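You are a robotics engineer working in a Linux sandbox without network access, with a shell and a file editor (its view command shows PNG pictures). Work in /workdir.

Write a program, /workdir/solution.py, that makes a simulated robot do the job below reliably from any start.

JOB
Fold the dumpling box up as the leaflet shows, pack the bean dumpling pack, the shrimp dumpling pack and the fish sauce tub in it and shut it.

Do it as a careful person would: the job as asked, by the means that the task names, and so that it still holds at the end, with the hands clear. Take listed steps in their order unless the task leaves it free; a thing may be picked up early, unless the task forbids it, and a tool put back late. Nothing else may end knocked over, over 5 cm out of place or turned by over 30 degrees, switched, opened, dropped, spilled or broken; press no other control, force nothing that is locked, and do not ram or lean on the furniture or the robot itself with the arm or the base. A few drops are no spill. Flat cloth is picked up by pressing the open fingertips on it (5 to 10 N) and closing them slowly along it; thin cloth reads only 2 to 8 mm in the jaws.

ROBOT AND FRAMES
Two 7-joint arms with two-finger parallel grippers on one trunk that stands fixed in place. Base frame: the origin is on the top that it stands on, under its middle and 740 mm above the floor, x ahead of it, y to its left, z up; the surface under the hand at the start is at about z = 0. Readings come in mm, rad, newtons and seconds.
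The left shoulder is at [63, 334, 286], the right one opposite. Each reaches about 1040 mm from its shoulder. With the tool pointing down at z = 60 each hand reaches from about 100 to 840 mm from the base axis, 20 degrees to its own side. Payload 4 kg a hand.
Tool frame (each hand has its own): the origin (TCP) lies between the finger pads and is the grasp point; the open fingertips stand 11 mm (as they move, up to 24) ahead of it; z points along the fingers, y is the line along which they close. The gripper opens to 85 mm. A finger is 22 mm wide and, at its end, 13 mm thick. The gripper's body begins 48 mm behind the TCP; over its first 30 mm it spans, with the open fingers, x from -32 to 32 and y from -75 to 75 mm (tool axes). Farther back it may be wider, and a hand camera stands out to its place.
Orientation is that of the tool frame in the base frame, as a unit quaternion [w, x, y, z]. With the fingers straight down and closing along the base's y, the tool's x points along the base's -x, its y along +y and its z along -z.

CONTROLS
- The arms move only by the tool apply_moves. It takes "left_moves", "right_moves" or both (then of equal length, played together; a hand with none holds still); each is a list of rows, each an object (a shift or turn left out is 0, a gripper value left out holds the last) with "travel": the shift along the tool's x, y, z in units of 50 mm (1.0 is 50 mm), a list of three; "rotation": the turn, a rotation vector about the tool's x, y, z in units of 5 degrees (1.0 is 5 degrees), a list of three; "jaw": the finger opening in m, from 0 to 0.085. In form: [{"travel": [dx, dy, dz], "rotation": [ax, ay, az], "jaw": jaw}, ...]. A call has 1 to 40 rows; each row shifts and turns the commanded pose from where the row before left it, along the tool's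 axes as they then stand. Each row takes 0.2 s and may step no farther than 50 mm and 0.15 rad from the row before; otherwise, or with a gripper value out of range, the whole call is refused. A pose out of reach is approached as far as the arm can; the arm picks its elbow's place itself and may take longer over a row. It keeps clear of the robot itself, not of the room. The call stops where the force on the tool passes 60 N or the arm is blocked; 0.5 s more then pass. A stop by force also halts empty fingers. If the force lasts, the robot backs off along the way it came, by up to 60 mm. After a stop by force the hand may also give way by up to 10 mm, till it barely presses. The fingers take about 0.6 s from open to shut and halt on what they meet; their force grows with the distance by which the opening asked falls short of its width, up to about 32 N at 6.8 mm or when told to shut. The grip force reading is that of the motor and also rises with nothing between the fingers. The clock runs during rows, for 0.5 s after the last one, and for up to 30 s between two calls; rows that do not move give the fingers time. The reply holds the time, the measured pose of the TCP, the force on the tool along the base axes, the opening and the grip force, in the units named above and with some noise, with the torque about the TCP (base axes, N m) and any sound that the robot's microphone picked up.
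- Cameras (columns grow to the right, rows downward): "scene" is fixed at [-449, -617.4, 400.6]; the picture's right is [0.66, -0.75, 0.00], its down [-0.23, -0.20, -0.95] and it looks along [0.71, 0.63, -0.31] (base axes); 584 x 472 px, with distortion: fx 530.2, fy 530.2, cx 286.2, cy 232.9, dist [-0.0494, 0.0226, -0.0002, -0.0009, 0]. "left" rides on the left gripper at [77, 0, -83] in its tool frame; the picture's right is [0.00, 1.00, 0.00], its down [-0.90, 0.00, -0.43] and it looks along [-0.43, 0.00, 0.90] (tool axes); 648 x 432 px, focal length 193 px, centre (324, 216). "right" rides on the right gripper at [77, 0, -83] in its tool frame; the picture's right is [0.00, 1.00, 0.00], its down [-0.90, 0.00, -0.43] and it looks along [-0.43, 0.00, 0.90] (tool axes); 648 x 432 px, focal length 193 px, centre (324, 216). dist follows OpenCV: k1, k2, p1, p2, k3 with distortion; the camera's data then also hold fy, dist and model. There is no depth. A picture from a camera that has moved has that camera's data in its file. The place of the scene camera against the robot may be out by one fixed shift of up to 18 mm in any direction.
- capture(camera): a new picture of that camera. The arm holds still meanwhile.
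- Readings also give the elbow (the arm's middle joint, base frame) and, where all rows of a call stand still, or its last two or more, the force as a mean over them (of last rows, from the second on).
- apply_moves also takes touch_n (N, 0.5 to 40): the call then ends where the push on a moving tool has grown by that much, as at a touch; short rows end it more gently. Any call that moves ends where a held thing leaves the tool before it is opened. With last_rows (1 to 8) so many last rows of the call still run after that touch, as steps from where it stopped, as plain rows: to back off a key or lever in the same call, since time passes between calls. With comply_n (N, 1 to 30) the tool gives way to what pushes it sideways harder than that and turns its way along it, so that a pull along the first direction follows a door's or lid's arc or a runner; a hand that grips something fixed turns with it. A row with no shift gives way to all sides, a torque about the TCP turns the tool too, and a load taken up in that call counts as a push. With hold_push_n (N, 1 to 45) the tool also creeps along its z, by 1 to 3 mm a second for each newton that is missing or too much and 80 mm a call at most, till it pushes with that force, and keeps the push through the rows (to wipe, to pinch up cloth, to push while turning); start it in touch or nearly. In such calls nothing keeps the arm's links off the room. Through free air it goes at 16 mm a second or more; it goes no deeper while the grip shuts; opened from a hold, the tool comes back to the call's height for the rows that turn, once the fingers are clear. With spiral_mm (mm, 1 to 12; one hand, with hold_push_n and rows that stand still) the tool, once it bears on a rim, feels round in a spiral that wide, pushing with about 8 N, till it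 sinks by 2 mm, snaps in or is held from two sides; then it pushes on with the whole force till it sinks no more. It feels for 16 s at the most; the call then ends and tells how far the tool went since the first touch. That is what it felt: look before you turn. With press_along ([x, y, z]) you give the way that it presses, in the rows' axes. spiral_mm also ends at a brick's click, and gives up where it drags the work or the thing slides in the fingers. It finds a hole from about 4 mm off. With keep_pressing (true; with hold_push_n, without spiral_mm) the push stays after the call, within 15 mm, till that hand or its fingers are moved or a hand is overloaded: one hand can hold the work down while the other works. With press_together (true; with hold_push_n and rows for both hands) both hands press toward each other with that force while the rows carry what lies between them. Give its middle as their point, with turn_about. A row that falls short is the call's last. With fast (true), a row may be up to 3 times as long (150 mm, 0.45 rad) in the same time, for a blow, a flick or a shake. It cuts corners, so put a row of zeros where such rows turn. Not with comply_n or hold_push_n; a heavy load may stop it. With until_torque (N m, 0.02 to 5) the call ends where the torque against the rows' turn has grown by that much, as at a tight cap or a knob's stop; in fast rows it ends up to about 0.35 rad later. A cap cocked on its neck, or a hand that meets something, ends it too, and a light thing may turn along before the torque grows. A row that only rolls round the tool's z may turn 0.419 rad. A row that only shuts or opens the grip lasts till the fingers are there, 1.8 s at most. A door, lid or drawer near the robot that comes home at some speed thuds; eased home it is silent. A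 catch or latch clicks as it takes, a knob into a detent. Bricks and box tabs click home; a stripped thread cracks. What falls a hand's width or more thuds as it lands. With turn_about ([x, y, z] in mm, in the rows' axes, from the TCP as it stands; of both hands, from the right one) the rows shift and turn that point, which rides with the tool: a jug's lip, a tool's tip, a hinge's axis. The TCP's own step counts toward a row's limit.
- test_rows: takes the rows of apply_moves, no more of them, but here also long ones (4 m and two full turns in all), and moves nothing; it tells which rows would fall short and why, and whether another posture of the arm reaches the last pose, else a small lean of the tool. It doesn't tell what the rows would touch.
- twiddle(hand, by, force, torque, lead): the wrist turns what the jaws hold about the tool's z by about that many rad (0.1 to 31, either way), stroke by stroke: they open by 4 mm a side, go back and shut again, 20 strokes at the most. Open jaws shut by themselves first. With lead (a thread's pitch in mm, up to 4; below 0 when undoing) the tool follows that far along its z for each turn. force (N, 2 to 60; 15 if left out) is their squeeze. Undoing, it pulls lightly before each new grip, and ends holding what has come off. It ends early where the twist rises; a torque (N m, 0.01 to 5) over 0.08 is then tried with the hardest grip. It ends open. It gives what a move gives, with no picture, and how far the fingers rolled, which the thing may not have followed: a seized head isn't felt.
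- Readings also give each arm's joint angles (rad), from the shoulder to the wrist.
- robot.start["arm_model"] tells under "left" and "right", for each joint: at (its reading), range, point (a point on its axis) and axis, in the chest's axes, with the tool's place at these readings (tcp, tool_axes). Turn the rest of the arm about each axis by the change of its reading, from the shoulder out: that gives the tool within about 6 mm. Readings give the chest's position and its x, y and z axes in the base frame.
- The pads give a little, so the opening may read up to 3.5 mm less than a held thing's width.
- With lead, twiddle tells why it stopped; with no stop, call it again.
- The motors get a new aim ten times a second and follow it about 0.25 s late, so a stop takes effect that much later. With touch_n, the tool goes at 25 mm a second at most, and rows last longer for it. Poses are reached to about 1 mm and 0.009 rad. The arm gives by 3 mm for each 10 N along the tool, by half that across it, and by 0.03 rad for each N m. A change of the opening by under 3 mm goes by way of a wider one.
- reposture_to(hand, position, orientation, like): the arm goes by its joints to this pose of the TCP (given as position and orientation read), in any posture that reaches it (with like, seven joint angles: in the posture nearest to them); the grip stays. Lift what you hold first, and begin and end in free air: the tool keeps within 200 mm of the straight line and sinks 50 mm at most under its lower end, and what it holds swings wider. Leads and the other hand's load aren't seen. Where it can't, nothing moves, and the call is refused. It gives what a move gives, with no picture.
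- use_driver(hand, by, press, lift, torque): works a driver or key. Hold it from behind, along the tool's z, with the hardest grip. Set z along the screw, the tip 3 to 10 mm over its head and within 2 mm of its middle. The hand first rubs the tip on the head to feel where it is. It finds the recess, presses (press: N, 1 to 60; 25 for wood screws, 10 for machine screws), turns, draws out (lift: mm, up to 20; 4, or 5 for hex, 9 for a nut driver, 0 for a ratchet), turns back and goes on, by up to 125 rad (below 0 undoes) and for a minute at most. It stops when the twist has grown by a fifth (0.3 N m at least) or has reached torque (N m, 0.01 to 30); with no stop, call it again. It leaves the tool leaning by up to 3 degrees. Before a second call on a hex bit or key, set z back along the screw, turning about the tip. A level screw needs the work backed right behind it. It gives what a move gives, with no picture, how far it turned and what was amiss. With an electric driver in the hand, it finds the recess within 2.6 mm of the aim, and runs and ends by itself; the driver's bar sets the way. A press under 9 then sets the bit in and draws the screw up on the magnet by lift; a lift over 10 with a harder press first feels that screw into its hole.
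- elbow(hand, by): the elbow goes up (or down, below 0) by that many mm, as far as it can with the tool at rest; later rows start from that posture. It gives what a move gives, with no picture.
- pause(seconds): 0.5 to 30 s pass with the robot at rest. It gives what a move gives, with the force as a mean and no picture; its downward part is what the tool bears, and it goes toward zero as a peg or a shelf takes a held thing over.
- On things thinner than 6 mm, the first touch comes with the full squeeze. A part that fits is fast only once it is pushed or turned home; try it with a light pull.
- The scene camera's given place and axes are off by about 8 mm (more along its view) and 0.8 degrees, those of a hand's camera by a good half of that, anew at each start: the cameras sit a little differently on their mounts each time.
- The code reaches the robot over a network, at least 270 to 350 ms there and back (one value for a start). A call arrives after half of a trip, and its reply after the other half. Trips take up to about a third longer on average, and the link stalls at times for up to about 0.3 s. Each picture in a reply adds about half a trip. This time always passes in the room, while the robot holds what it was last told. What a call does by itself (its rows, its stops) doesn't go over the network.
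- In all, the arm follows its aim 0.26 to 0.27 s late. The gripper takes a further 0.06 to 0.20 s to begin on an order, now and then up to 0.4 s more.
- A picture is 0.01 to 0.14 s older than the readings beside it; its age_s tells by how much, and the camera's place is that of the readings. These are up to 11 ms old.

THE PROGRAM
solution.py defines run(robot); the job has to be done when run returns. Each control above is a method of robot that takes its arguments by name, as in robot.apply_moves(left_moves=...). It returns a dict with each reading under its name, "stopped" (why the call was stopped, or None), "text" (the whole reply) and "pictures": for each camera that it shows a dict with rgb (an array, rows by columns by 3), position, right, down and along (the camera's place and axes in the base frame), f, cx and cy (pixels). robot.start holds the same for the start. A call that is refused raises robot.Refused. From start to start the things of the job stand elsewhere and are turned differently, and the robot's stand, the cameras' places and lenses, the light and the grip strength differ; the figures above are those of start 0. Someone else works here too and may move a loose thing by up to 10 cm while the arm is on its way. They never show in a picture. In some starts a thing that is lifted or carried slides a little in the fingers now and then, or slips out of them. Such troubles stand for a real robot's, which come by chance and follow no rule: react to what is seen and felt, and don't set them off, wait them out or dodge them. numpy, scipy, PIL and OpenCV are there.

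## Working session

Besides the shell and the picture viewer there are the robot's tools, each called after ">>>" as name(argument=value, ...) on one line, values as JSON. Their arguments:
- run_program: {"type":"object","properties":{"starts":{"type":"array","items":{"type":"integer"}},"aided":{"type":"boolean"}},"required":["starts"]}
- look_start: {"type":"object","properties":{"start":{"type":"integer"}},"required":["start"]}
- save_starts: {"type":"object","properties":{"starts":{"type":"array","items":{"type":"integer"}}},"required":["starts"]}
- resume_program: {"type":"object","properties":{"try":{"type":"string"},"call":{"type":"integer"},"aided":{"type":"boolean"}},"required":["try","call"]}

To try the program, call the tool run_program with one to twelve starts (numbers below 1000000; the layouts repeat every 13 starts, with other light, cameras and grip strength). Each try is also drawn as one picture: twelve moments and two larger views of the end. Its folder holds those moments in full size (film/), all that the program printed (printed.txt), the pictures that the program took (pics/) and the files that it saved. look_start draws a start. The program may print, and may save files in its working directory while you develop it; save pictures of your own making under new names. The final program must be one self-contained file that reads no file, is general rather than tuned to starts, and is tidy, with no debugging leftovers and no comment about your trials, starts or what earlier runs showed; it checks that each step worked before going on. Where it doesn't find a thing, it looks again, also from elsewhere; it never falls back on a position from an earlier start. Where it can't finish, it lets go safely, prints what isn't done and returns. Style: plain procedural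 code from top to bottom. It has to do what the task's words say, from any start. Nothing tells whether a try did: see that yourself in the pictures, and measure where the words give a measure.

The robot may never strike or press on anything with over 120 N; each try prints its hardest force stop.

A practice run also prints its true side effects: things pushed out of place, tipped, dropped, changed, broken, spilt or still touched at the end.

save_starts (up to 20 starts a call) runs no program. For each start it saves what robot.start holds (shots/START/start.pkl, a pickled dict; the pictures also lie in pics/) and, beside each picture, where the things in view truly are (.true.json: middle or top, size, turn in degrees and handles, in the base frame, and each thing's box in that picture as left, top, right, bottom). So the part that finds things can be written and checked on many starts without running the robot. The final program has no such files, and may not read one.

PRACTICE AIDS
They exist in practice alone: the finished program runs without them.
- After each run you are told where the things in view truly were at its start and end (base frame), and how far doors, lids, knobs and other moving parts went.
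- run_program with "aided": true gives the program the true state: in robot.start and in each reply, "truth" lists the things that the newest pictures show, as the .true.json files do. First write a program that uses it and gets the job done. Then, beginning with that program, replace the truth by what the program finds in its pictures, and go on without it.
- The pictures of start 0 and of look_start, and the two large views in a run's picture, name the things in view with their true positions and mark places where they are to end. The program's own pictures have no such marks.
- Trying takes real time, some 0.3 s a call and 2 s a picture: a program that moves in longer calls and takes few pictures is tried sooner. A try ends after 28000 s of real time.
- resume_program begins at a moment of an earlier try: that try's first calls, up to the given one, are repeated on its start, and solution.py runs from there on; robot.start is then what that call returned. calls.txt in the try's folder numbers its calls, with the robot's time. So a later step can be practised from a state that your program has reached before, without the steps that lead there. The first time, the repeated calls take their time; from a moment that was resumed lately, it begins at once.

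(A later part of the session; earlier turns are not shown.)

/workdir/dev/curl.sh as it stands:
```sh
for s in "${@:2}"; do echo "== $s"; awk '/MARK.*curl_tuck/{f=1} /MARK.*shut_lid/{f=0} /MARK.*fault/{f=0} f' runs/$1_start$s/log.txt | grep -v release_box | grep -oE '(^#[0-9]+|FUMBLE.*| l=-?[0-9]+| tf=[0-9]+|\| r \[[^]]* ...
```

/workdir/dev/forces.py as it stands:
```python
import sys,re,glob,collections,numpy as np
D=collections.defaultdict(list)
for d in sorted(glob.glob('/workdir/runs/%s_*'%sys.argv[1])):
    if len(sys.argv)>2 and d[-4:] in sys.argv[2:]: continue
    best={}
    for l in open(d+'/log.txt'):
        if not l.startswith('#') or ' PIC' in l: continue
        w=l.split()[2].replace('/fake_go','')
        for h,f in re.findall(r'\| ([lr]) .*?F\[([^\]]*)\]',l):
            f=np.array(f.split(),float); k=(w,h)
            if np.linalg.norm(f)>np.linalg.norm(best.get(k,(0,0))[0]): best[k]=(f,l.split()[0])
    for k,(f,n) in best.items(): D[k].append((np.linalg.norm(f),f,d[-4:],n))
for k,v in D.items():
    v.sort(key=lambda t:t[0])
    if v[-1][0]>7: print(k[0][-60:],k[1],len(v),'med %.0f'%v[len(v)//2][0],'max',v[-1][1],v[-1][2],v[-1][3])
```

>>> run_program(starts=[1072,1084,1076,1085,1086,1079,1087,1088], aided=true)

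```text
start 1072: the program ran to its end; ended at 946 s after 369 calls; force stops 0; side effects: none; picture: runs/086_start1072/film.png
truly, at the start (base frame, mm): dumpling box middle [188.0, 171.0, 1.0], turned -80.0 degrees; bean dumpling pack middle [177.0, -291.0, 9.0], turned 169.0 degrees; dumpling box inside top [191.0, 172.0, 2.0], turned -80.0 degrees; shrimp dumpling pack middle [179.0, -102.0, 9.0], turned 48.0 degrees; fish sauce tub middle [183.0, -201.0, 9.0], turned 3.0 degrees; leaflet middle [380.0, -280.0, 133.0], turned -92.0 degrees; dumpling box tuck flap middle [441.0, 215.0, 1.0], turned to -0.0 degrees (shut 90.0, open 0.0); dumpling box lid middle [359.0, 201.0, 1.0], turned to -0.0 degrees (shut 90.0, open 0.0); dumpling box right lid wing middle [377.0, 99.0, 1.0], turned to 0.0 degrees (shut 90.0, open 0.0); dumpling box back wall middle [274.0, 186.0, 1.0], turned to -0.0 degrees (shut 90.0, open 0.0); dumpling box left lid wing middle [342.0, 302.0, 1.0], turned to 0.0 degrees (shut 90.0, open 0.0); dumpling box right back ear middle [290.0, 80.0, 1.0], turned to 0.0 degrees (shut 90.0, open 0.0); dumpling box left back ear middle [254.0, 291.0, 1.0], turned to 0.0 degrees (shut 90.0, open 0.0); dumpling box right outer wall middle [208.0, 53.0, 1.0], turned to -0.0 degrees (shut 90.0, open 0.0); dumpling box right wall top middle [214.0, 17.0, 1.0], turned to 0.0 degrees (shut 90.0, open 0.0); dumpling box right inner wall middle [220.0, -18.0, 1.0], turned to 0.0 degrees (shut 90.0, open 0.0)
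truly, at the end (base frame, mm): dumpling box left wall top middle [443.0, 430.0, 69.0], turned to 90.3 degrees (shut 90.0, open 0.0); dumpling box lid middle [447.0, 346.0, 68.0], turned to 92.7 degrees (shut 90.0, open 0.0); dumpling box left lid wing middle [446.0, 421.0, 43.0], turned to 96.4 degrees (shut 90.0, open 0.0); dumpling box tuck flap middle [393.0, 346.0, 36.0], turned to 86.7 degrees (shut 90.0, open 0.0); dumpling box front wall middle [390.0, 346.0, 35.0], turned to 90.3 degrees (shut 90.0, open 0.0); dumpling box left inner wall middle [443.0, 427.0, 36.0], turned to 89.1 degrees (shut 90.0, open 0.0); dumpling box left outer wall middle [443.0, 432.0, 35.0], turned to 89.6 degrees (shut 90.0, open 0.0); dumpling box right wall top middle [443.0, 262.0, 69.0], turned to 89.9 degrees (shut 90.0, open 0.0); dumpling box back wall middle [498.0, 346.0, 35.0], turned to 88.1 degrees (shut 90.0, open 0.0); dumpling box right lid wing middle [446.0, 271.0, 43.0], turned to 96.3 degrees (shut 90.0, open 0.0); dumpling box right inner wall middle [443.0, 265.0, 36.0], turned to 89.5 degrees (shut 90.0, open 0.0); dumpling box right outer wall middle [443.0, 260.0, 35.0], turned to 89.6 degrees (shut 90.0, open 0.0)
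truly, parts that move: dumpling box tuck flap turns from 90 (shut) to 0 (open) degrees: -0 at the start, -0 to 112.6 on the way, 86.7 at the end; dumpling box lid turns from 90 (shut) to 0 (open) degrees: -0 at the start, -1.5 to 92.7 on the way, 92.7 at the end; dumpling box right lid wing turns from 90 (shut) to 0 (open) degrees: 0 at the start, 0 to 172 on the way, 96.3 at the end; dumpling box back wall turns from 90 (shut) to 0 (open) degrees: -0 at the start, -0.1 to 90.1 on the way, 88.1 at the end; dumpling box left lid wing turns from 90 (shut) to 0 (open) degrees: 0 at the start, 0 to 172 on the way, 96.4 at the end; dumpling box right back ear turns from 90 (shut) to 0 (open) degrees: 0 at the start, 0 to 172 on the way, 89.5 at the end; dumpling box left back ear turns from 90 (shut) to 0 (open) degrees: 0 at the start, 0 to 172 on the way, 89.5 at the end; dumpling box right outer wall turns from 90 (shut) to 0 (open) degrees: -0 at the start, -0.3 to 90.4 on the way, 89.6 at the end
The box is folded, packed and shut.

start 1084: the program ran to its end; ended at 1084 s after 430 calls; force stops 0; side effects: none; picture: runs/086_start1084/film.png
truly, at the start (base frame, mm): dumpling box middle [178.0, 130.0, 1.0], turned -75.0 degrees; bean dumpling pack middle [21.0, -162.0, 9.0], turned 168.0 degrees; dumpling box inside top [181.0, 131.0, 2.0], turned -75.0 degrees; shrimp dumpling pack middle [146.0, -169.0, 9.0], turned 118.0 degrees; fish sauce tub middle [162.0, -319.0, 9.0], turned 122.0 degrees; leaflet middle [379.0, -280.0, 133.0], turned -95.0 degrees; dumpling box right lid wing middle [373.0, 76.0, 1.0], turned to 0.0 degrees (shut 90.0, open 0.0); dumpling box right back ear middle [288.0, 49.0, 1.0], turned to 0.0 degrees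 (shut 90.0, open 0.0); dumpling box lid middle [346.0, 176.0, 1.0], turned to -0.0 degrees (shut 90.0, open 0.0); dumpling box back wall middle [262.0, 153.0, 1.0], turned to -0.0 degrees (shut 90.0, open 0.0); dumpling box tuck flap middle [426.0, 197.0, 1.0], turned to -0.0 degrees (shut 90.0, open 0.0); dumpling box right outer wall middle [209.0, 14.0, 1.0], turned to -0.0 degrees (shut 90.0, open 0.0); dumpling box right wall top middle [218.0, -21.0, 1.0], turned to 0.0 degrees (shut 90.0, open 0.0); dumpling box right inner wall middle [228.0, -55.0, 1.0], turned to 0.0 degrees (shut 90.0, open 0.0); dumpling box left lid wing middle [319.0, 275.0, 1.0], turned to 0.0 degrees (shut 90.0, open 0.0); dumpling box left back ear middle [233.0, 256.0, 1.0], turned to 0.0 degrees (shut 90.0, open 0.0)
truly, at the end (base frame, mm): dumpling box left wall top middle [444.0, 428.0, 69.0], turned to 90.3 degrees (shut 90.0, open 0.0); dumpling box lid middle [446.0, 345.0, 69.0], turned to 91.0 degrees (shut 90.0, open 0.0); dumpling box left lid wing middle [446.0, 420.0, 43.0], turned to 95.9 degrees (shut 90.0, open 0.0); dumpling box tuck flap middle [394.0, 344.0, 37.0], turned to 88.6 degrees (shut 90.0, open 0.0); dumpling box front wall middle [391.0, 344.0, 35.0], turned to 90.2 degrees (shut 90.0, open 0.0); dumpling box left inner wall middle [444.0, 426.0, 36.0], turned to 89.1 degrees (shut 90.0, open 0.0); dumpling box left outer wall middle [444.0, 431.0, 35.0], turned to 89.6 degrees (shut 90.0, open 0.0); dumpling box right wall top middle [445.0, 261.0, 69.0], turned to 89.3 degrees (shut 90.0, open 0.0); dumpling box back wall middle [498.0, 345.0, 35.0], turned to 89.6 degrees (shut 90.0, open 0.0); dumpling box right lid wing middle [446.0, 270.0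, 43.0], turned to 96.4 degrees (shut 90.0, open 0.0); dumpling box right inner wall middle [445.0, 264.0, 36.0], turned to 90.1 degrees (shut 90.0, open 0.0); dumpling box right outer wall middle [445.0, 259.0, 35.0], turned to 89.6 degrees (shut 90.0, open 0.0)
truly, parts that move: dumpling box right lid wing turns from 90 (shut) to 0 (open) degrees: 0 at the start, 0 to 172 on the way, 96.4 at the end; dumpling box right back ear turns from 90 (shut) to 0 (open) degrees: 0 at the start, 0 to 172 on the way, 89.5 at the end; dumpling box lid turns from 90 (shut) to 0 (open) degrees: -0 at the start, -1.5 to 91 on the way, 91 at the end; dumpling box back wall turns from 90 (shut) to 0 (open) degrees: -0 at the start, -0.1 to 90.1 on the way, 89.6 at the end; dumpling box tuck flap turns from 90 (shut) to 0 (open) degrees: -0 at the start, -0 to 113.3 on the way, 88.6 at the end; dumpling box right outer wall turns from 90 (shut) to 0 (open) degrees: -0 at the start, -0.6 to 90.4 on the way, 89.6 at the end; dumpling box right wall top turns from 90 (shut) to 0 (open) degrees: 0 at the start, -0.8 to 102.9 on the way, 89.3 at the end; dumpling box right inner wall turns from 90 (shut) to 0 (open) degrees: 0 at the start, -0.3 to 106.1 on the way, 90.1 at the end
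The box is folded, packed and shut.

start 1076: the program ran to its end; ended at 925 s after 358 calls; force stops 0; side effects: none; picture: runs/086_start1076/film.png
truly, at the start (base frame, mm): dumpling box middle [143.0, 151.0, 1.0], turned -105.0 degrees; bean dumpling pack middle [27.0, -220.0, 9.0], turned -80.0 degrees; dumpling box inside top [147.0, 150.0, 2.0], turned -105.0 degrees; shrimp dumpling pack middle [147.0, -188.0, 9.0], turned 92.0 degrees; fish sauce tub middle [236.0, -163.0, 9.0], turned 120.0 degrees; leaflet middle [397.0, -276.0, 133.0], turned -90.0 degrees; dumpling box tuck flap middle [392.0, 85.0, 1.0], turned to -0.0 degrees (shut 90.0, open 0.0); dumpling box lid middle [311.0, 106.0, 1.0], turned to -0.0 degrees (shut 90.0, open 0.0); dumpling box right lid wing middle [285.0, 7.0, 1.0], turned to 0.0 degrees (shut 90.0, open 0.0); dumpling box left lid wing middle [339.0, 206.0, 1.0], turned to 0.0 degrees (shut 90.0, open 0.0); dumpling box back wall middle [228.0, 129.0, 1.0], turned to -0.0 degrees (shut 90.0, open 0.0); dumpling box right back ear middle [199.0, 26.0, 1.0], turned to 0.0 degrees (shut 90.0, open 0.0); dumpling box left back ear middle [254.0, 232.0, 1.0], turned to 0.0 degrees (shut 90.0, open 0.0); dumpling box right outer wall middle [112.0, 36.0, 1.0], turned to -0.0 degrees (shut 90.0, open 0.0); dumpling box right wall top middle [103.0, 1.0, 1.0], turned to 0.0 degrees (shut 90.0, open 0.0); dumpling box left outer wall middle [175.0, 267.0, 1.0], turned to -0.0 degrees (shut 90.0, open 0.0)
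truly, at the end (base frame, mm): dumpling box left wall top middle [444.0, 428.0, 69.0], turned to 90.8 degrees (shut 90.0, open 0.0); dumpling box lid middle [446.0, 344.0, 69.0], turned to 91.4 degrees (shut 90.0, open 0.0); dumpling box left lid wing middle [446.0, 419.0, 43.0], turned to 96.4 degrees (shut 90.0, open 0.0); dumpling box tuck flap middle [393.0, 344.0, 38.0], turned to 88.2 degrees (shut 90.0, open 0.0); dumpling box front wall middle [390.0, 344.0, 35.0], turned to 90.3 degrees (shut 90.0, open 0.0); dumpling box left inner wall middle [444.0, 425.0, 36.0], turned to 88.5 degrees (shut 90.0, open 0.0); dumpling box left outer wall middle [444.0, 430.0, 35.0], turned to 89.6 degrees (shut 90.0, open 0.0); dumpling box right wall top middle [444.0, 261.0, 69.0], turned to 89.0 degrees (shut 90.0, open 0.0); dumpling box back wall middle [498.0, 345.0, 35.0], turned to 88.8 degrees (shut 90.0, open 0.0); dumpling box right lid wing middle [446.0, 270.0, 43.0], turned to 96.8 degrees (shut 90.0, open 0.0); dumpling box right inner wall middle [444.0, 264.0, 36.0], turned to 90.4 degrees (shut 90.0, open 0.0); dumpling box right outer wall middle [444.0, 258.0, 35.0], turned to 89.6 degrees (shut 90.0, open 0.0)
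truly, parts that move: dumpling box tuck flap turns from 90 (shut) to 0 (open) degrees: -0 at the start, -0 to 113.3 on the way, 88.2 at the end; dumpling box lid turns from 90 (shut) to 0 (open) degrees: -0 at the start, -1.5 to 91.4 on the way, 91.4 at the end; dumpling box right lid wing turns from 90 (shut) to 0 (open) degrees: 0 at the start, 0 to 172 on the way, 96.8 at the end; dumpling box left lid wing turns from 90 (shut) to 0 (open) degrees: 0 at the start, 0 to 172 on the way, 96.4 at the end; dumpling box back wall turns from 90 (shut) to 0 (open) degrees: -0 at the start, -0.1 to 90.1 on the way, 88.8 at the end; dumpling box right back ear turns from 90 (shut) to 0 (open) degrees: 0 at the start, 0 to 172 on the way, 89.5 at the end; dumpling box left back ear turns from 90 (shut) to 0 (open) degrees: 0 at the start, 0 to 172 on the way, 89.5 at the end; dumpling box right outer wall turns from 90 (shut) to 0 (open) degrees: -0 at the start, -1.8 to 90.4 on the way, 89.6 at the end
The box is folded, packed and shut.

start 1085: the program ran to its end; ended at 875 s after 354 calls; force stops 0; side effects: none; picture: runs/086_start1085/film.png
truly, at the start (base frame, mm): dumpling box middle [188.0, 171.0, 1.0], turned -80.0 degrees; bean dumpling pack middle [177.0, -291.0, 9.0], turned 169.0 degrees; dumpling box inside top [191.0, 172.0, 2.0], turned -80.0 degrees; shrimp dumpling pack middle [179.0, -102.0, 9.0], turned 48.0 degrees; fish sauce tub middle [183.0, -201.0, 9.0], turned 3.0 degrees; leaflet middle [380.0, -280.0, 133.0], turned -92.0 degrees; dumpling box right lid wing middle [377.0, 99.0, 1.0], turned to 0.0 degrees (shut 90.0, open 0.0); dumpling box right back ear middle [290.0, 80.0, 1.0], turned to 0.0 degrees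 (shut 90.0, open 0.0); dumpling box lid middle [359.0, 201.0, 1.0], turned to -0.0 degrees (shut 90.0, open 0.0); dumpling box back wall middle [274.0, 186.0, 1.0], turned to -0.0 degrees (shut 90.0, open 0.0); dumpling box tuck flap middle [441.0, 215.0, 1.0], turned to -0.0 degrees (shut 90.0, open 0.0); dumpling box right outer wall middle [208.0, 53.0, 1.0], turned to -0.0 degrees (shut 90.0, open 0.0); dumpling box right wall top middle [214.0, 17.0, 1.0], turned to 0.0 degrees (shut 90.0, open 0.0); dumpling box right inner wall middle [220.0, -18.0, 1.0], turned to 0.0 degrees (shut 90.0, open 0.0); dumpling box left lid wing middle [342.0, 302.0, 1.0], turned to 0.0 degrees (shut 90.0, open 0.0); dumpling box left back ear middle [254.0, 291.0, 1.0], turned to 0.0 degrees (shut 90.0, open 0.0)
truly, at the end (base frame, mm): dumpling box left wall top middle [442.0, 427.0, 69.0], turned to 89.0 degrees (shut 90.0, open 0.0); dumpling box lid middle [446.0, 343.0, 68.0], turned to 93.9 degrees (shut 90.0, open 0.0); dumpling box left lid wing middle [446.0, 418.0, 42.0], turned to 96.1 degrees (shut 90.0, open 0.0); dumpling box tuck flap middle [392.0, 343.0, 36.0], turned to 85.5 degrees (shut 90.0, open 0.0); dumpling box front wall middle [389.0, 343.0, 35.0], turned to 90.7 degrees (shut 90.0, open 0.0); dumpling box left inner wall middle [442.0, 424.0, 36.0], turned to 90.4 degrees (shut 90.0, open 0.0); dumpling box left outer wall middle [442.0, 429.0, 35.0], turned to 89.6 degrees (shut 90.0, open 0.0); dumpling box right wall top middle [442.0, 259.0, 69.0], turned to 89.2 degrees (shut 90.0, open 0.0); dumpling box back wall middle [497.0, 343.0, 35.0], turned to 87.3 degrees (shut 90.0, open 0.0); dumpling box right lid wing middle [447.0, 268.0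, 42.0], turned to 96.4 degrees (shut 90.0, open 0.0); dumpling box right inner wall middle [442.0, 262.0, 36.0], turned to 90.2 degrees (shut 90.0, open 0.0); dumpling box right outer wall middle [442.0, 257.0, 35.0], turned to 89.6 degrees (shut 90.0, open 0.0)
truly, parts that move: dumpling box right lid wing turns from 90 (shut) to 0 (open) degrees: 0 at the start, 0 to 172 on the way, 96.4 at the end; dumpling box right back ear turns from 90 (shut) to 0 (open) degrees: 0 at the start, 0 to 172 on the way, 89.5 at the end; dumpling box lid turns from 90 (shut) to 0 (open) degrees: -0 at the start, -1.3 to 93.9 on the way, 93.9 at the end; dumpling box back wall turns from 90 (shut) to 0 (open) degrees: -0 at the start, -0.1 to 90.1 on the way, 87.3 at the end; dumpling box tuck flap turns from 90 (shut) to 0 (open) degrees: -0 at the start, -0 to 113.3 on the way, 85.5 at the end; dumpling box right outer wall turns from 90 (shut) to 0 (open) degrees: -0 at the start, -1.5 to 90.4 on the way, 89.6 at the end; dumpling box right wall top turns from 90 (shut) to 0 (open) degrees: 0 at the start, 0 to 103 on the way, 89.2 at the end; dumpling box right inner wall turns from 90 (shut) to 0 (open) degrees: 0 at the start, 0 to 106.9 on the way, 90.2 at the end
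The box is folded, packed and shut.

start 1086: the program ran to its end; ended at 904 s after 350 calls; force stops 0; side effects: none; picture: runs/086_start1086/film.png
truly, at the start (base frame, mm): dumpling box middle [93.0, 166.0, 1.0], turned -87.0 degrees; bean dumpling pack middle [34.0, -218.0, 9.0], turned 121.0 degrees; dumpling box inside top [97.0, 166.0, 2.0], turned -87.0 degrees; shrimp dumpling pack middle [172.0, -230.0, 9.0], turned -20.0 degrees; fish sauce tub middle [198.0, -25.0, 9.0], turned -121.0 degrees; leaflet middle [355.0, -297.0, 133.0], turned -93.0 degrees; dumpling box tuck flap middle [350.0, 180.0, 1.0], turned to -0.0 degrees (shut 90.0, open 0.0); dumpling box lid middle [267.0, 175.0, 1.0], turned to -0.0 degrees (shut 90.0, open 0.0); dumpling box left lid wing middle [262.0, 278.0, 1.0], turned to 0.0 degrees (shut 90.0, open 0.0); dumpling box right lid wing middle [273.0, 72.0, 1.0], turned to 0.0 degrees (shut 90.0, open 0.0); dumpling box back wall middle [181.0, 171.0, 1.0], turned to -0.0 degrees (shut 90.0, open 0.0); dumpling box left back ear middle [173.0, 277.0, 1.0], turned to 0.0 degrees (shut 90.0, open 0.0); dumpling box right back ear middle [185.0, 64.0, 1.0], turned to 0.0 degrees (shut 90.0, open 0.0); dumpling box left outer wall middle [87.0, 286.0, 1.0], turned to -0.0 degrees (shut 90.0, open 0.0)
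truly, at the end (base frame, mm): dumpling box middle [444.0, 344.0, 1.0], turned -90.0 degrees; dumpling box left wall top middle [443.0, 427.0, 69.0], turned to 90.1 degrees (shut 90.0, open 0.0); dumpling box lid middle [446.0, 344.0, 69.0], turned to 91.3 degrees (shut 90.0, open 0.0); dumpling box left lid wing middle [445.0, 417.0, 44.0], turned to 99.6 degrees (shut 90.0, open 0.0); dumpling box tuck flap middle [393.0, 343.0, 38.0], turned to 88.2 degrees (shut 90.0, open 0.0); dumpling box front wall middle [390.0, 343.0, 35.0], turned to 90.2 degrees (shut 90.0, open 0.0); dumpling box left inner wall middle [443.0, 424.0, 36.0], turned to 89.2 degrees (shut 90.0, open 0.0); dumpling box left outer wall middle [443.0, 430.0, 35.0], turned to 89.6 degrees (shut 90.0, open 0.0); dumpling box right wall top middle [444.0, 260.0, 69.0], turned to 89.3 degrees (shut 90.0, open 0.0); dumpling box back wall middle [498.0, 344.0, 35.0], turned to 88.9 degrees (shut 90.0, open 0.0); dumpling box right lid wing middle [446.0, 269.0, 43.0], turned to 96.6 degrees (shut 90.0, open 0.0); dumpling box right inner wall middle [444.0, 263.0, 36.0], turned to 90.1 degrees (shut 90.0, open 0.0); dumpling box right outer wall middle [444.0, 258.0, 35.0], turned to 89.6 degrees (shut 90.0, open 0.0)
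truly, parts that move: dumpling box tuck flap turns from 90 (shut) to 0 (open) degrees: -0 at the start, -0 to 112.9 on the way, 88.2 at the end; dumpling box lid turns from 90 (shut) to 0 (open) degrees: -0 at the start, -2.4 to 91.3 on the way, 91.3 at the end; dumpling box left lid wing turns from 90 (shut) to 0 (open) degrees: 0 at the start, 0 to 172 on the way, 99.6 at the end; dumpling box right lid wing turns from 90 (shut) to 0 (open) degrees: 0 at the start, 0 to 172 on the way, 96.6 at the end; dumpling box back wall turns from 90 (shut) to 0 (open) degrees: -0 at the start, -0.1 to 90.1 on the way, 88.9 at the end; dumpling box left back ear turns from 90 (shut) to 0 (open) degrees: 0 at the start, 0 to 172 on the way, 89.5 at the end; dumpling box right back ear turns from 90 (shut) to 0 (open) degrees: 0 at the start, 0 to 172 on the way, 89.5 at the end; dumpling box left outer wall turns from 90 (shut) to 0 (open) degrees: -0 at the start, -0.2 to 90.4 on the way, 89.6 at the end
The box is folded, packed and shut.

start 1079: the program ran to its end; ended at 901 s after 358 calls; force stops 0; side effects: none; picture: runs/086_start1079/film.png
truly, at the start (base frame, mm): dumpling box middle [168.0, 161.0, 1.0], turned -90.0 degrees; bean dumpling pack middle [183.0, -280.0, 9.0], turned 75.0 degrees; dumpling box inside top [172.0, 161.0, 2.0], turned -90.0 degrees; shrimp dumpling pack middle [122.0, -185.0, 9.0], turned 179.0 degrees; fish sauce tub middle [15.0, -201.0, 9.0], turned -102.0 degrees; leaflet middle [393.0, -228.0, 133.0], turned -89.0 degrees; dumpling box right lid wing middle [342.0, 58.0, 1.0], turned to 0.0 degrees (shut 90.0, open 0.0); dumpling box lid middle [341.0, 161.0, 1.0], turned to -0.0 degrees (shut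 90.0, open 0.0); dumpling box right back ear middle [254.0, 54.0, 1.0], turned to 0.0 degrees (shut 90.0, open 0.0); dumpling box tuck flap middle [425.0, 162.0, 1.0], turned to -0.0 degrees (shut 90.0, open 0.0); dumpling box back wall middle [255.0, 161.0, 1.0], turned to -0.0 degrees (shut 90.0, open 0.0); dumpling box right outer wall middle [168.0, 41.0, 1.0], turned to -0.0 degrees (shut 90.0, open 0.0); dumpling box right wall top middle [168.0, 4.0, 1.0], turned to 0.0 degrees (shut 90.0, open 0.0); dumpling box left lid wing middle [342.0, 264.0, 1.0], turned to 0.0 degrees (shut 90.0, open 0.0); dumpling box right inner wall middle [168.0, -32.0, 1.0], turned to 0.0 degrees (shut 90.0, open 0.0); dumpling box left back ear middle [253.0, 268.0, 1.0], turned to 0.0 degrees (shut 90.0, open 0.0)
truly, at the end (base frame, mm): dumpling box left wall top middle [444.0, 429.0, 69.0], turned to 90.7 degrees (shut 90.0, open 0.0); dumpling box lid middle [447.0, 345.0, 69.0], turned to 91.3 degrees (shut 90.0, open 0.0); dumpling box left lid wing middle [446.0, 420.0, 43.0], turned to 96.2 degrees (shut 90.0, open 0.0); dumpling box tuck flap middle [394.0, 345.0, 37.0], turned to 88.2 degrees (shut 90.0, open 0.0); dumpling box front wall middle [391.0, 345.0, 35.0], turned to 90.3 degrees (shut 90.0, open 0.0); dumpling box left inner wall middle [444.0, 426.0, 36.0], turned to 88.7 degrees (shut 90.0, open 0.0); dumpling box left outer wall middle [444.0, 431.0, 35.0], turned to 89.6 degrees (shut 90.0, open 0.0); dumpling box right wall top middle [445.0, 261.0, 69.0], turned to 89.2 degrees (shut 90.0, open 0.0); dumpling box back wall middle [498.0, 345.0, 35.0], turned to 89.2 degrees (shut 90.0, open 0.0); dumpling box right lid wing middle [446.0, 270.0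, 43.0], turned to 96.2 degrees (shut 90.0, open 0.0); dumpling box right inner wall middle [445.0, 264.0, 36.0], turned to 90.2 degrees (shut 90.0, open 0.0); dumpling box right outer wall middle [445.0, 259.0, 35.0], turned to 89.6 degrees (shut 90.0, open 0.0); leaflet middle [393.0, -228.0, 133.0], turned -89.0 degrees
truly, parts that move: dumpling box right lid wing turns from 90 (shut) to 0 (open) degrees: 0 at the start, 0 to 172 on the way, 96.2 at the end; dumpling box lid turns from 90 (shut) to 0 (open) degrees: -0 at the start, -1.8 to 91.3 on the way, 91.3 at the end; dumpling box right back ear turns from 90 (shut) to 0 (open) degrees: 0 at the start, 0 to 172 on the way, 89.5 at the end; dumpling box tuck flap turns from 90 (shut) to 0 (open) degrees: -0 at the start, -0 to 113.3 on the way, 88.2 at the end; dumpling box back wall turns from 90 (shut) to 0 (open) degrees: -0 at the start, -0.1 to 90.1 on the way, 89.2 at the end; dumpling box right outer wall turns from 90 (shut) to 0 (open) degrees: -0 at the start, -0 to 90.4 on the way, 89.6 at the end; dumpling box right wall top turns from 90 (shut) to 0 (open) degrees: 0 at the start, 0 to 102.9 on the way, 89.2 at the end; dumpling box left lid wing turns from 90 (shut) to 0 (open) degrees: 0 at the start, 0 to 172 on the way, 96.2 at the end
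The box is folded, packed and shut.

start 1087: the program ran to its end; ended at 942 s after 360 calls; force stops 0; side effects: none; picture: runs/086_start1087/film.png
truly, at the start (base frame, mm): dumpling box middle [74.0, 175.0, 1.0], turned -97.0 degrees; bean dumpling pack middle [161.0, -211.0, 9.0], turned 97.0 degrees; dumpling box inside top [78.0, 174.0, 2.0], turned -97.0 degrees; shrimp dumpling pack middle [18.0, -190.0, 9.0], turned 109.0 degrees; fish sauce tub middle [140.0, -99.0, 9.0], turned 84.0 degrees; leaflet middle [387.0, -250.0, 133.0], turned -93.0 degrees; dumpling box tuck flap middle [329.0, 142.0, 1.0], turned to -0.0 degrees (shut 90.0, open 0.0); dumpling box left lid wing middle [260.0, 255.0, 1.0], turned to 0.0 degrees (shut 90.0, open 0.0); dumpling box lid middle [247.0, 153.0, 1.0], turned to -0.0 degrees (shut 90.0, open 0.0); dumpling box right lid wing middle [234.0, 50.0, 1.0], turned to 0.0 degrees (shut 90.0, open 0.0); dumpling box left back ear middle [173.0, 270.0, 1.0], turned to 0.0 degrees (shut 90.0, open 0.0); dumpling box back wall middle [161.0, 164.0, 1.0], turned to -0.0 degrees (shut 90.0, open 0.0); dumpling box right back ear middle [146.0, 58.0, 1.0], turned to 0.0 degrees (shut 90.0, open 0.0)
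truly, at the end (base frame, mm): dumpling box left wall top middle [445.0, 430.0, 69.0], turned to 89.7 degrees (shut 90.0, open 0.0); dumpling box lid middle [446.0, 347.0, 69.0], turned to 90.1 degrees (shut 90.0, open 0.0); dumpling box left lid wing middle [446.0, 420.0, 44.0], turned to 99.7 degrees (shut 90.0, open 0.0); dumpling box tuck flap middle [394.0, 346.0, 38.0], turned to 89.5 degrees (shut 90.0, open 0.0); dumpling box front wall middle [392.0, 346.0, 35.0], turned to 89.9 degrees (shut 90.0, open 0.0); dumpling box left inner wall middle [445.0, 427.0, 36.0], turned to 89.7 degrees (shut 90.0, open 0.0); dumpling box left outer wall middle [445.0, 433.0, 35.0], turned to 89.6 degrees (shut 90.0, open 0.0); dumpling box right wall top middle [445.0, 263.0, 69.0], turned to 88.8 degrees (shut 90.0, open 0.0); dumpling box back wall middle [499.0, 347.0, 35.0], turned to 90.0 degrees (shut 90.0, open 0.0); dumpling box right lid wing middle [446.0, 272.0, 44.0], turned to 96.8 degrees (shut 90.0, open 0.0); dumpling box right inner wall middle [445.0, 266.0, 36.0], turned to 90.6 degrees (shut 90.0, open 0.0); dumpling box right outer wall middle [445.0, 260.0, 35.0], turned to 89.6 degrees (shut 90.0, open 0.0); leaflet middle [387.0, -250.0, 133.0], turned -93.0 degrees
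truly, parts that move: dumpling box tuck flap turns from 90 (shut) to 0 (open) degrees: -0 at the start, -0 to 113.1 on the way, 89.5 at the end; dumpling box left lid wing turns from 90 (shut) to 0 (open) degrees: 0 at the start, 0 to 172 on the way, 99.7 at the end; dumpling box lid turns from 90 (shut) to 0 (open) degrees: -0 at the start, -1.3 to 90.1 on the way, 90.1 at the end; dumpling box right lid wing turns from 90 (shut) to 0 (open) degrees: 0 at the start, 0 to 172 on the way, 96.8 at the end; dumpling box left back ear turns from 90 (shut) to 0 (open) degrees: 0 at the start, 0 to 172 on the way, 89.5 at the end; dumpling box back wall turns from 90 (shut) to 0 (open) degrees: -0 at the start, -0.1 to 90.5 on the way, 90 at the end; dumpling box right back ear turns from 90 (shut) to 0 (open) degrees: 0 at the start, 0 to 172 on the way, 89.5 at the end; dumpling box right inner wall turns from 90 (shut) to 0 (open) degrees: 0 at the start, 0 to 106.6 on the way, 90.6 at the end
The box is folded, packed and shut.

start 1088: the program ran to its end; ended at 962 s after 372 calls; force stops 0; side effects: none; picture: runs/086_start1088/film.png
truly, at the start (base frame, mm): dumpling box middle [150.0, 163.0, 1.0], turned -70.0 degrees; bean dumpling pack middle [8.0, -183.0, 9.0], turned -171.0 degrees; dumpling box inside top [154.0, 165.0, 2.0], turned -70.0 degrees; shrimp dumpling pack middle [190.0, -103.0, 9.0], turned 21.0 degrees; fish sauce tub middle [102.0, -209.0, 9.0], turned 138.0 degrees; leaflet middle [369.0, -214.0, 133.0], turned -92.0 degrees; dumpling box right lid wing middle [349.0, 126.0, 1.0], turned to 0.0 degrees (shut 90.0, open 0.0); dumpling box tuck flap middle [391.0, 252.0, 1.0], turned to -0.0 degrees (shut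 90.0, open 0.0); dumpling box lid middle [313.0, 223.0, 1.0], turned to -0.0 degrees (shut 90.0, open 0.0); dumpling box right back ear middle [268.0, 92.0, 1.0], turned to 0.0 degrees (shut 90.0, open 0.0); dumpling box back wall middle [232.0, 193.0, 1.0], turned to -0.0 degrees (shut 90.0, open 0.0); dumpling box left lid wing middle [278.0, 320.0, 1.0], turned to 0.0 degrees (shut 90.0, open 0.0); dumpling box right inner wall middle [216.0, -17.0, 1.0], turned to 0.0 degrees (shut 90.0, open 0.0); dumpling box right outer wall middle [191.0, 50.0, 1.0], turned to -0.0 degrees (shut 90.0, open 0.0); dumpling box left back ear middle [194.0, 293.0, 1.0], turned to 0.0 degrees (shut 90.0, open 0.0); dumpling box right wall top middle [204.0, 16.0, 1.0], turned to 0.0 degrees (shut 90.0, open 0.0)
truly, at the end (base frame, mm): dumpling box left wall top middle [442.0, 429.0, 69.0], turned to 92.2 degrees (shut 90.0, open 0.0); dumpling box lid middle [445.0, 345.0, 69.0], turned to 89.8 degrees (shut 90.0, open 0.0); dumpling box left lid wing middle [443.0, 419.0, 44.0], turned to 99.6 degrees (shut 90.0, open 0.0); dumpling box tuck flap middle [392.0, 344.0, 38.0], turned to 89.8 degrees (shut 90.0, open 0.0); dumpling box front wall middle [390.0, 344.0, 35.0], turned to 90.0 degrees (shut 90.0, open 0.0); dumpling box left inner wall middle [442.0, 426.0, 35.0], turned to 87.2 degrees (shut 90.0, open 0.0); dumpling box left outer wall middle [442.0, 431.0, 35.0], turned to 89.6 degrees (shut 90.0, open 0.0); dumpling box right wall top middle [445.0, 262.0, 69.0], turned to 89.0 degrees (shut 90.0, open 0.0); dumpling box back wall middle [497.0, 346.0, 35.0], turned to 90.0 degrees (shut 90.0, open 0.0); dumpling box right lid wing middle [446.0, 271.0, 44.0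], turned to 96.5 degrees (shut 90.0, open 0.0); dumpling box right inner wall middle [445.0, 265.0, 36.0], turned to 90.4 degrees (shut 90.0, open 0.0); dumpling box right outer wall middle [445.0, 259.0, 35.0], turned to 89.6 degrees (shut 90.0, open 0.0); leaflet middle [369.0, -214.0, 133.0], turned -92.0 degrees
truly, parts that move: dumpling box right lid wing turns from 90 (shut) to 0 (open) degrees: 0 at the start, 0 to 172 on the way, 96.5 at the end; dumpling box tuck flap turns from 90 (shut) to 0 (open) degrees: -0 at the start, -0 to 113.1 on the way, 89.8 at the end; dumpling box lid turns from 90 (shut) to 0 (open) degrees: -0 at the start, -2.1 to 89.8 on the way, 89.8 at the end; dumpling box right back ear turns from 90 (shut) to 0 (open) degrees: 0 at the start, 0 to 172 on the way, 89.5 at the end; dumpling box back wall turns from 90 (shut) to 0 (open) degrees: -0 at the start, -0.1 to 90.1 on the way, 90 at the end; dumpling box left lid wing turns from 90 (shut) to 0 (open) degrees: 0 at the start, 0 to 172 on the way, 99.6 at the end; dumpling box right inner wall turns from 90 (shut) to 0 (open) degrees: 0 at the start, 0 to 107.5 on the way, 90.4 at the end; dumpling box right outer wall turns from 90 (shut) to 0 (open) degrees: -0 at the start, -0 to 90.4 on the way, 89.6 at the end
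The box is folded, packed and shut.
```

```bash
cd /workdir; bash dev/curl.sh 086 1076 1085 1079 | grep -E '==|FUMBLE|angle|l=[3-6]' | cut -c1-70; python3 dev/forces.py 086 | grep -E 'curl|shut_lid|tuck|pack'; grep -c pack_item runs/086_start10*/log.txt | tr '\n' ' '; grep -E 'MARK' runs/086_start1084/log.txt | tr '\n' ';'; cat src/e_pack.py
```

```text
== 1076
#327 l=20 tf=66 | r [-15.2 -28.8 199.6] F[0.2 0.2 1. ] FUMBLE curl 6 
#332 angle {'lid': 25, 'tuck flap': 45} 
#334 angle {'lid': 25, 'tuck flap': 45} 
#336 l=50 tf=63 | r [-62.5 -30.6 150.9] F[-1. -0.1 1. ] 
#337 l=51 tf=108 | r [-52.7 -29.5 141.4] F[-3.9 -1.6 3.3] 
#338 l=51 tf=109 F[ 0.1 -0.1 0.1] 
#339 angle {'lid': 55, 'tuck flap': 110} 
== 1085
#322 l=3 tf=42 | r [ 32.1 -32.2 230.5] F[0.3 0.1 0. ] 
#323 l=20 tf=68 | r [-15.5 -29.4 199.4] F[-0.2 -0.2 1. ] FUMBLE curl 6
#328 angle {'lid': 25, 'tuck flap': 40} 
#330 angle {'lid': 25, 'tuck flap': 45} 
#332 l=52 tf=65 | r [-61.2 -29.6 149.9] F[-0.8 0.6 0.6] 
#333 l=54 tf=110 | r [-53. -29. 139.] F[-4.4 -1.9 3.2] 
#334 l=54 tf=111 F[-0.3 0.2 0.1] 
#335 angle {'lid': 55, 'tuck flap': 120} 
== 1079
#320 l=18 tf=70 | r [-14.1 -29. 198.8] F[0.1 0.2 1.4] FUMBLE curl 4 
#325 angle {'lid': 15, 'tuck flap': 35} 
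#327 angle {'lid': 15, 'tuck flap': 35} 
#329 l=38 tf=73 | r [-49.3 -29.3 167.2] F[-0.2 0.1 1.2] FUMBLE curl 6 
#332 angle {'lid': 25, 'tuck flap': 45} 
#334 angle {'lid': 25, 'tuck flap': 45} 
#336 l=50 tf=64 | r [-61.7 -29.4 151. ] F[-0.5 0.5 0.7] 
#337 l=51 tf=110 | r [-51.7 -29.5 141.5] F[-4. -1.1 3.5] 
#338 l=51 tf=111 F[0.2 0. 0.1] 
#339 angle {'lid': 55, 'tuck flap': 120} 
runs/086_start1072/log.txt:77 runs/086_start1076/log.txt:65 runs/086_start1079/log.txt:63 runs/086_start1084/log.txt:132 runs/086_start1085/log.txt:62 runs/086_start1086/log.txt:63 runs/086_start1087/log.txt:65 runs/086_start1088/log.txt:77 MARK 0 get_ready;MARK 4 find_blank;MARK 10 feel_wall;MARK 13 clear_blank;MARK 15 drag_blank;MARK 40 crease_back_ears;MARK 92 raise_back_wall;MARK 114 raise_front_wall;MARK 141 fold_front_ears;MARK 157 fold_sides;MARK 210 pack_items;MARK 341 crease_wings;MARK 373 crease_tuck_flap;MARK 385 curl_tuck_flap;MARK 399 shut_lid;

# ---------------------------------------------------------------- packing

def hand_points(jaw):
    """Points on the outside of a hand, with its camera and wrist, in the tool's frame."""
    tip = tip_length(jaw)
    plates = [(-11, 11, jaw / 2, tip), (-11, 11, jaw / 2 + 13, tip), (-14, 14, jaw / 2 + 30, -25), (-20, 20, 75, -50),
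              (-20, 20, 75, -80), (35, 97, 20, -68), (35, 97, 20, -115), (0, 78, 46, -160), (0, 78, 46, -195)]
    points = [(x, s * y, z) for x0, x1, y, z in plates for x in np.linspace(x0, x1, 3) for s in (-1, 1)]
    return np.array(points + [(48 * cos(a), 48 * sin(a), z) for z in range(-310, -100, 50) for a in range(0, 360, 30)])


def clearance(pose, name):
    """How far the open left hand stays from the right arm's base, the mast, the wall, the leaflet, the box and other items."""
    x, y, z = (hand_points(85) @ axes(pose).T + pose[:3]).T
    gaps = [np.hypot(x - SHOULDER[0], y + SHOULDER[1]) - np.interp(z, [170, 230], [50, 70]),
            np.hypot(x + 10, y) - 50, np.maximum(np.hypot(np.maximum(x - 30, 0), y) - 40, z - 120),
            STATE['wall'] - x - np.interp(z, [200, 280], [5, 35]),
            np.max([y - LEAFLET[1], (STATE['wall'] - LEAFLET[0] - x) * cos(30) + z * sin(30), z - 265], axis=0)]
    blocks = [(place, ITEMS[other], ITEM_HEIGHT) for other, place in SEEN.items() if other != name]
    for place, size, height in blocks + [(BOX, (110, 174), 70)] * bool(FOLDS):
        outside = abs((np.c_[x, y] - place[:2]) @ turn(place[2])) - vec(*size) / 2
        gap_to_block = np.maximum(outside.max(1), z - height)
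        gaps.append(np.where(gap_to_block > 0, gap_to_block + 8, gap_to_block))
    return np.min(gaps)


def hub(spin, z=170):
    """A pose among the items in which the left hand can turn freely."""
    return vec(180, -90, z, spin, 0, 0)


def grasp_pose(place, level, spin, lean, width):
    """The hand round an item that lies at that level. In the box it has to lean to its camera's side."""
    return tip_at(0, 0, level + 3.5 + 11 * abs(sin(lean)), 0, -lean, jaw=width, place=place + [0, 0, spin])


def choose_grasp(name):
    """The grasp with the most room and the least lean (its pose, its lean and the width that it spans), or None."""
    options = []
    for spin in range(-360, 361, 15 if 'tub' in name else 90):
        width = ITEMS[name][spin % 180 == 0]
        for lean in (7, 13, 19, 25, 31, -7, -19, -31):
            pose = grasp_pose(SEEN[name], 0, spin, lean, width)
            distance, heading = wrist_from_shoulder('left', pose)
            if 8 < pose[3] - heading < 352 and 280 < distance < 720:
                way = [*np.linspace(hub(pose[3]), backed(pose, 100), 4), *np.linspace(backed(pose, 35), hub(pose[3], CARRY), 4), pose]
                room = min(clearance(step, name) for step in way)
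                if room > 0:
                    options.append((min(room, 25) - 0.5 * abs(lean) - 20 * (lean < 0) - 0.4 * width, pose, lean, width))
    for _, pose, lean, width in sorted(options, key=lambda option: -option[0])[:12]:
        if reachable('left', [hub(pose[3]), backed(pose, 100), pose, backed(pose, 35), hub(pose[3], CARRY)]):
            trace('grasp', _, pose, lean, width)  #DEV
            return pose, lean, width
    return None


def spot_items(view, middle, reach):
    """Notes the places of the items that the view shows, and gives their names."""
    places = {name: spot_item(view, name, middle, reach) for name in ITEMS if name not in PACKED}
    names = [name for name, place in places.items() if place is not None]
    SEEN.update({name: places[name] for name in names})
    return names


def on_item(x, y, forward):
    """The shut fingertips on top of an item, leaning away from the wall, the arms' bases and, by so much, the trunk."""
    lean_x = np.interp(x, [110, 200, STATE['wall'] - 110, STATE['wall'] - 20], [forward, 0, 0, -18])
    return tip_at(x, y, ITEM_HEIGHT, 260, lean_x, np.interp(y, [-300, 100], [20, -12]), place=np.zeros(3))


def slide_item(place, way):
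    """Draws the top of an item along that way with the fingertips."""
    grip('left', 0)
    for forward in (0, 20):
        start, end = on_item(*place[:2], forward), on_item(*place[:2] + way, forward)
        approach = [backed(moved(start, z=40), 130), moved(start, z=40)]
        if reachable('left', [*approach, start, end]):
            go('left', approach)
            go('left', start, step=6, touch_n=3)
            bear('left', (0, 0, -1), 4, 1, 8)
            go('left', moved(end, z=AIM['left'][2] - start[2]), step=10, touch_n=20)
            go('left', backed(AIM['left'], 170))
            return


def find_item(name, attempt):
    """Looks for the item from several sides, beginning at another one with each attempt.

    Where there is no room for the jaws round it, it is first slid toward the open table. A tub that has fallen on its
    side is tipped back.
    """
    viewpoints = [(160, -140, 0), (170, -90, 90), (190, -200, 200), (270, 110, 200), (270, 110, 0)]
    for x, y, spin in np.roll(viewpoints, -attempt, 0):
        go('left', vec(x, y, 240, spin, 0, 0), jaw=85)
        view = look()
        if name in spot_items(view, (170, -80), 310):
            if choose_grasp(name):
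                return True
            way = vec(150, np.clip(SEEN[name][1] - 60, -150, 120)) - SEEN[name][:2]
            slide_item(SEEN[name], way * min(1, 80 / np.linalg.norm(way)))
        elif 'tub' in name and attempt:
            place = spot_tub_on_side(view)
            trace('on side', place)  #DEV
            if place is not None:
                slide_item(place, turn(place[2]) @ [35, 0])
    return False


def holds(width):
    return abs(gap('left') - width) < 5


def pick_up(name):
    """Takes a last look from just above the item and lifts it. Gives the grasp's lean and width, or None."""
    pose = choose_grasp(name)[0]
    go('left', [hub(AIM['left'][3], 200), hub(pose[3]), backed(pose, 100)], jaw=85)
    grasp = name in spot_items(look(), SEEN[name], 110) and choose_grasp(name)
    if not grasp:
        go('left', hub(pose[3]))
        return None
    pose, lean, width = grasp
    if np.linalg.norm(backed(pose, 100) - AIM['left']) > 20:
        go('left', [hub(AIM['left'][3]), hub(pose[3])])
    go('left', [backed(pose, 100), backed(pose, 45)])
    if go('left', pose, step=5, touch_n=4):
        grip('left', width - 8)
    grasped = holds(width) and np.linalg.norm(AIM['left'] - pose) < 5
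    go('left', backed(AIM['left'], 35), jaw=None if grasped else 85, step=15)
    go('left', hub(pose[3], CARRY), step=25)
    return (lean, width) if grasped and holds(width) else None


def set_down(place, level, over, lean, width):
    """Brings the held item over that height, lowers it onto what lies at the level and lets go. False: it was lost."""
    pose = grasp_pose(place, level, 0, lean, width)
    go('left', moved(pose, z=over - level))
    if not holds(width):
        return False
    go('left', moved(pose, z=14), step=15, rest=0)
    go('left', pose, step=3, touch_n=3)
    grip('left', min(width + 12, 85))
    go('left', moved(pose, z=85 - level), step=20, rest=0)
    return True


def put_aside(name, lean, width):
    """Sets the held item down where the table is free."""
    def room(spot):
        distances = [np.linalg.norm((spot - place)[:2]) - 80 for other, place in SEEN.items() if other != name]
        return min([clearance(grasp_pose(spot, 0, 0, lean, width), name)] + distances)

    spot = max((vec(x, y, spin) for x in (120, 155, 190) for y in (-140, -185, -230) for spin in (0, 180)), key=room)
    go('left', hub(spot[2], CARRY), rest=0)
    set_down(spot, 0, 35, lean, width)
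    SEEN[name] = spot + [0, 0, 90 * (width > 60)]
    go('left', hub(spot[2], 200), rest=0)


def park_right_hand():
    go('right', [np.r_[300, min(AIM['right'][1], 190), 320, AIM['right'][3], 0, 0], vec(300, -200, 330, -180, 0, 0),
                 vec(330, -540, 330, -180, 0, 0)])


def clear_blank():
    """An item that lies on the blank is put on the table beside it."""
    for attempt in range(5):
        go('left', vec(250, 150, 240, 180, 0, 0), jaw=85)
        view = look()
        blank = silhouette(view, box_faces(FOLDS), BOX)
        on_blank = [name for name in spot_items(view, BOX, 300) if sample(blank, project(view, vec(*SEEN[name][:2], 2)[None])) > 0]
        if not on_blank:
            return
        park_right_hand()
        grasp = find_item(on_blank[0], attempt) and pick_up(on_blank[0])
        if grasp:
            put_aside(on_blank[0], *grasp)
    raise RuntimeError('the blank could not be cleared')


def lies_in_box(name, level):
    for u, spin in ((-25, 350), (-35, 270)):
        go('left', at(u, 0, 170, spin, -10), jaw=85)
        view = look()
        if any(spot_item(view, name, BOX, 45, z + ITEM_HEIGHT) is not None for z in np.arange(level, 0, -ITEM_HEIGHT)):
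            return True
    return False


def pack_item(name):
    """Carries the item low over the table and stacks it in the box. One that slips away is searched for and taken again.

    It counts as packed where it is seen in the box, or else was let go in the box and is nowhere on the table.
    """
    level = 2 + ITEM_HEIGHT * len(PACKED)

    def beside_box(z):
        return vec(STATE['wall'] - 130, BOX[1] - 175, z, 320, 0, 0)

    for attempt in range(7):
        go('left', beside_box(230), rest=0)
        grasp = find_item(name, attempt) and pick_up(name)
        delivered = False
        if grasp and grasp[0] > -10:
            go('left', [hub(180, CARRY), vec(190, 85, CARRY, 255, 0, 0), beside_box(CARRY), beside_box(120)], step=30, rest=0)
            delivered = set_down(at(3, 0, 0, 352)[[0, 1, 3]], level, 85, np.clip(grasp[0], 10, 18 + level / 3), grasp[1])
        else:
            if grasp:
                put_aside(name, *grasp)
            go('left', [hub(180, 230), beside_box(230)], rest=0)
        if lies_in_box(name, level) or (delivered and go('left', beside_box(230), rest=0) and not find_item(name, attempt)):
            PACKED.append(name)
            SEEN.pop(name, None)
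            return
    raise RuntimeError(f'the {name} could not be put in the box')


def pack_items():
    park_right_hand()
    for name in ITEMS:
        pack_item(name)
    look_at_box()
```

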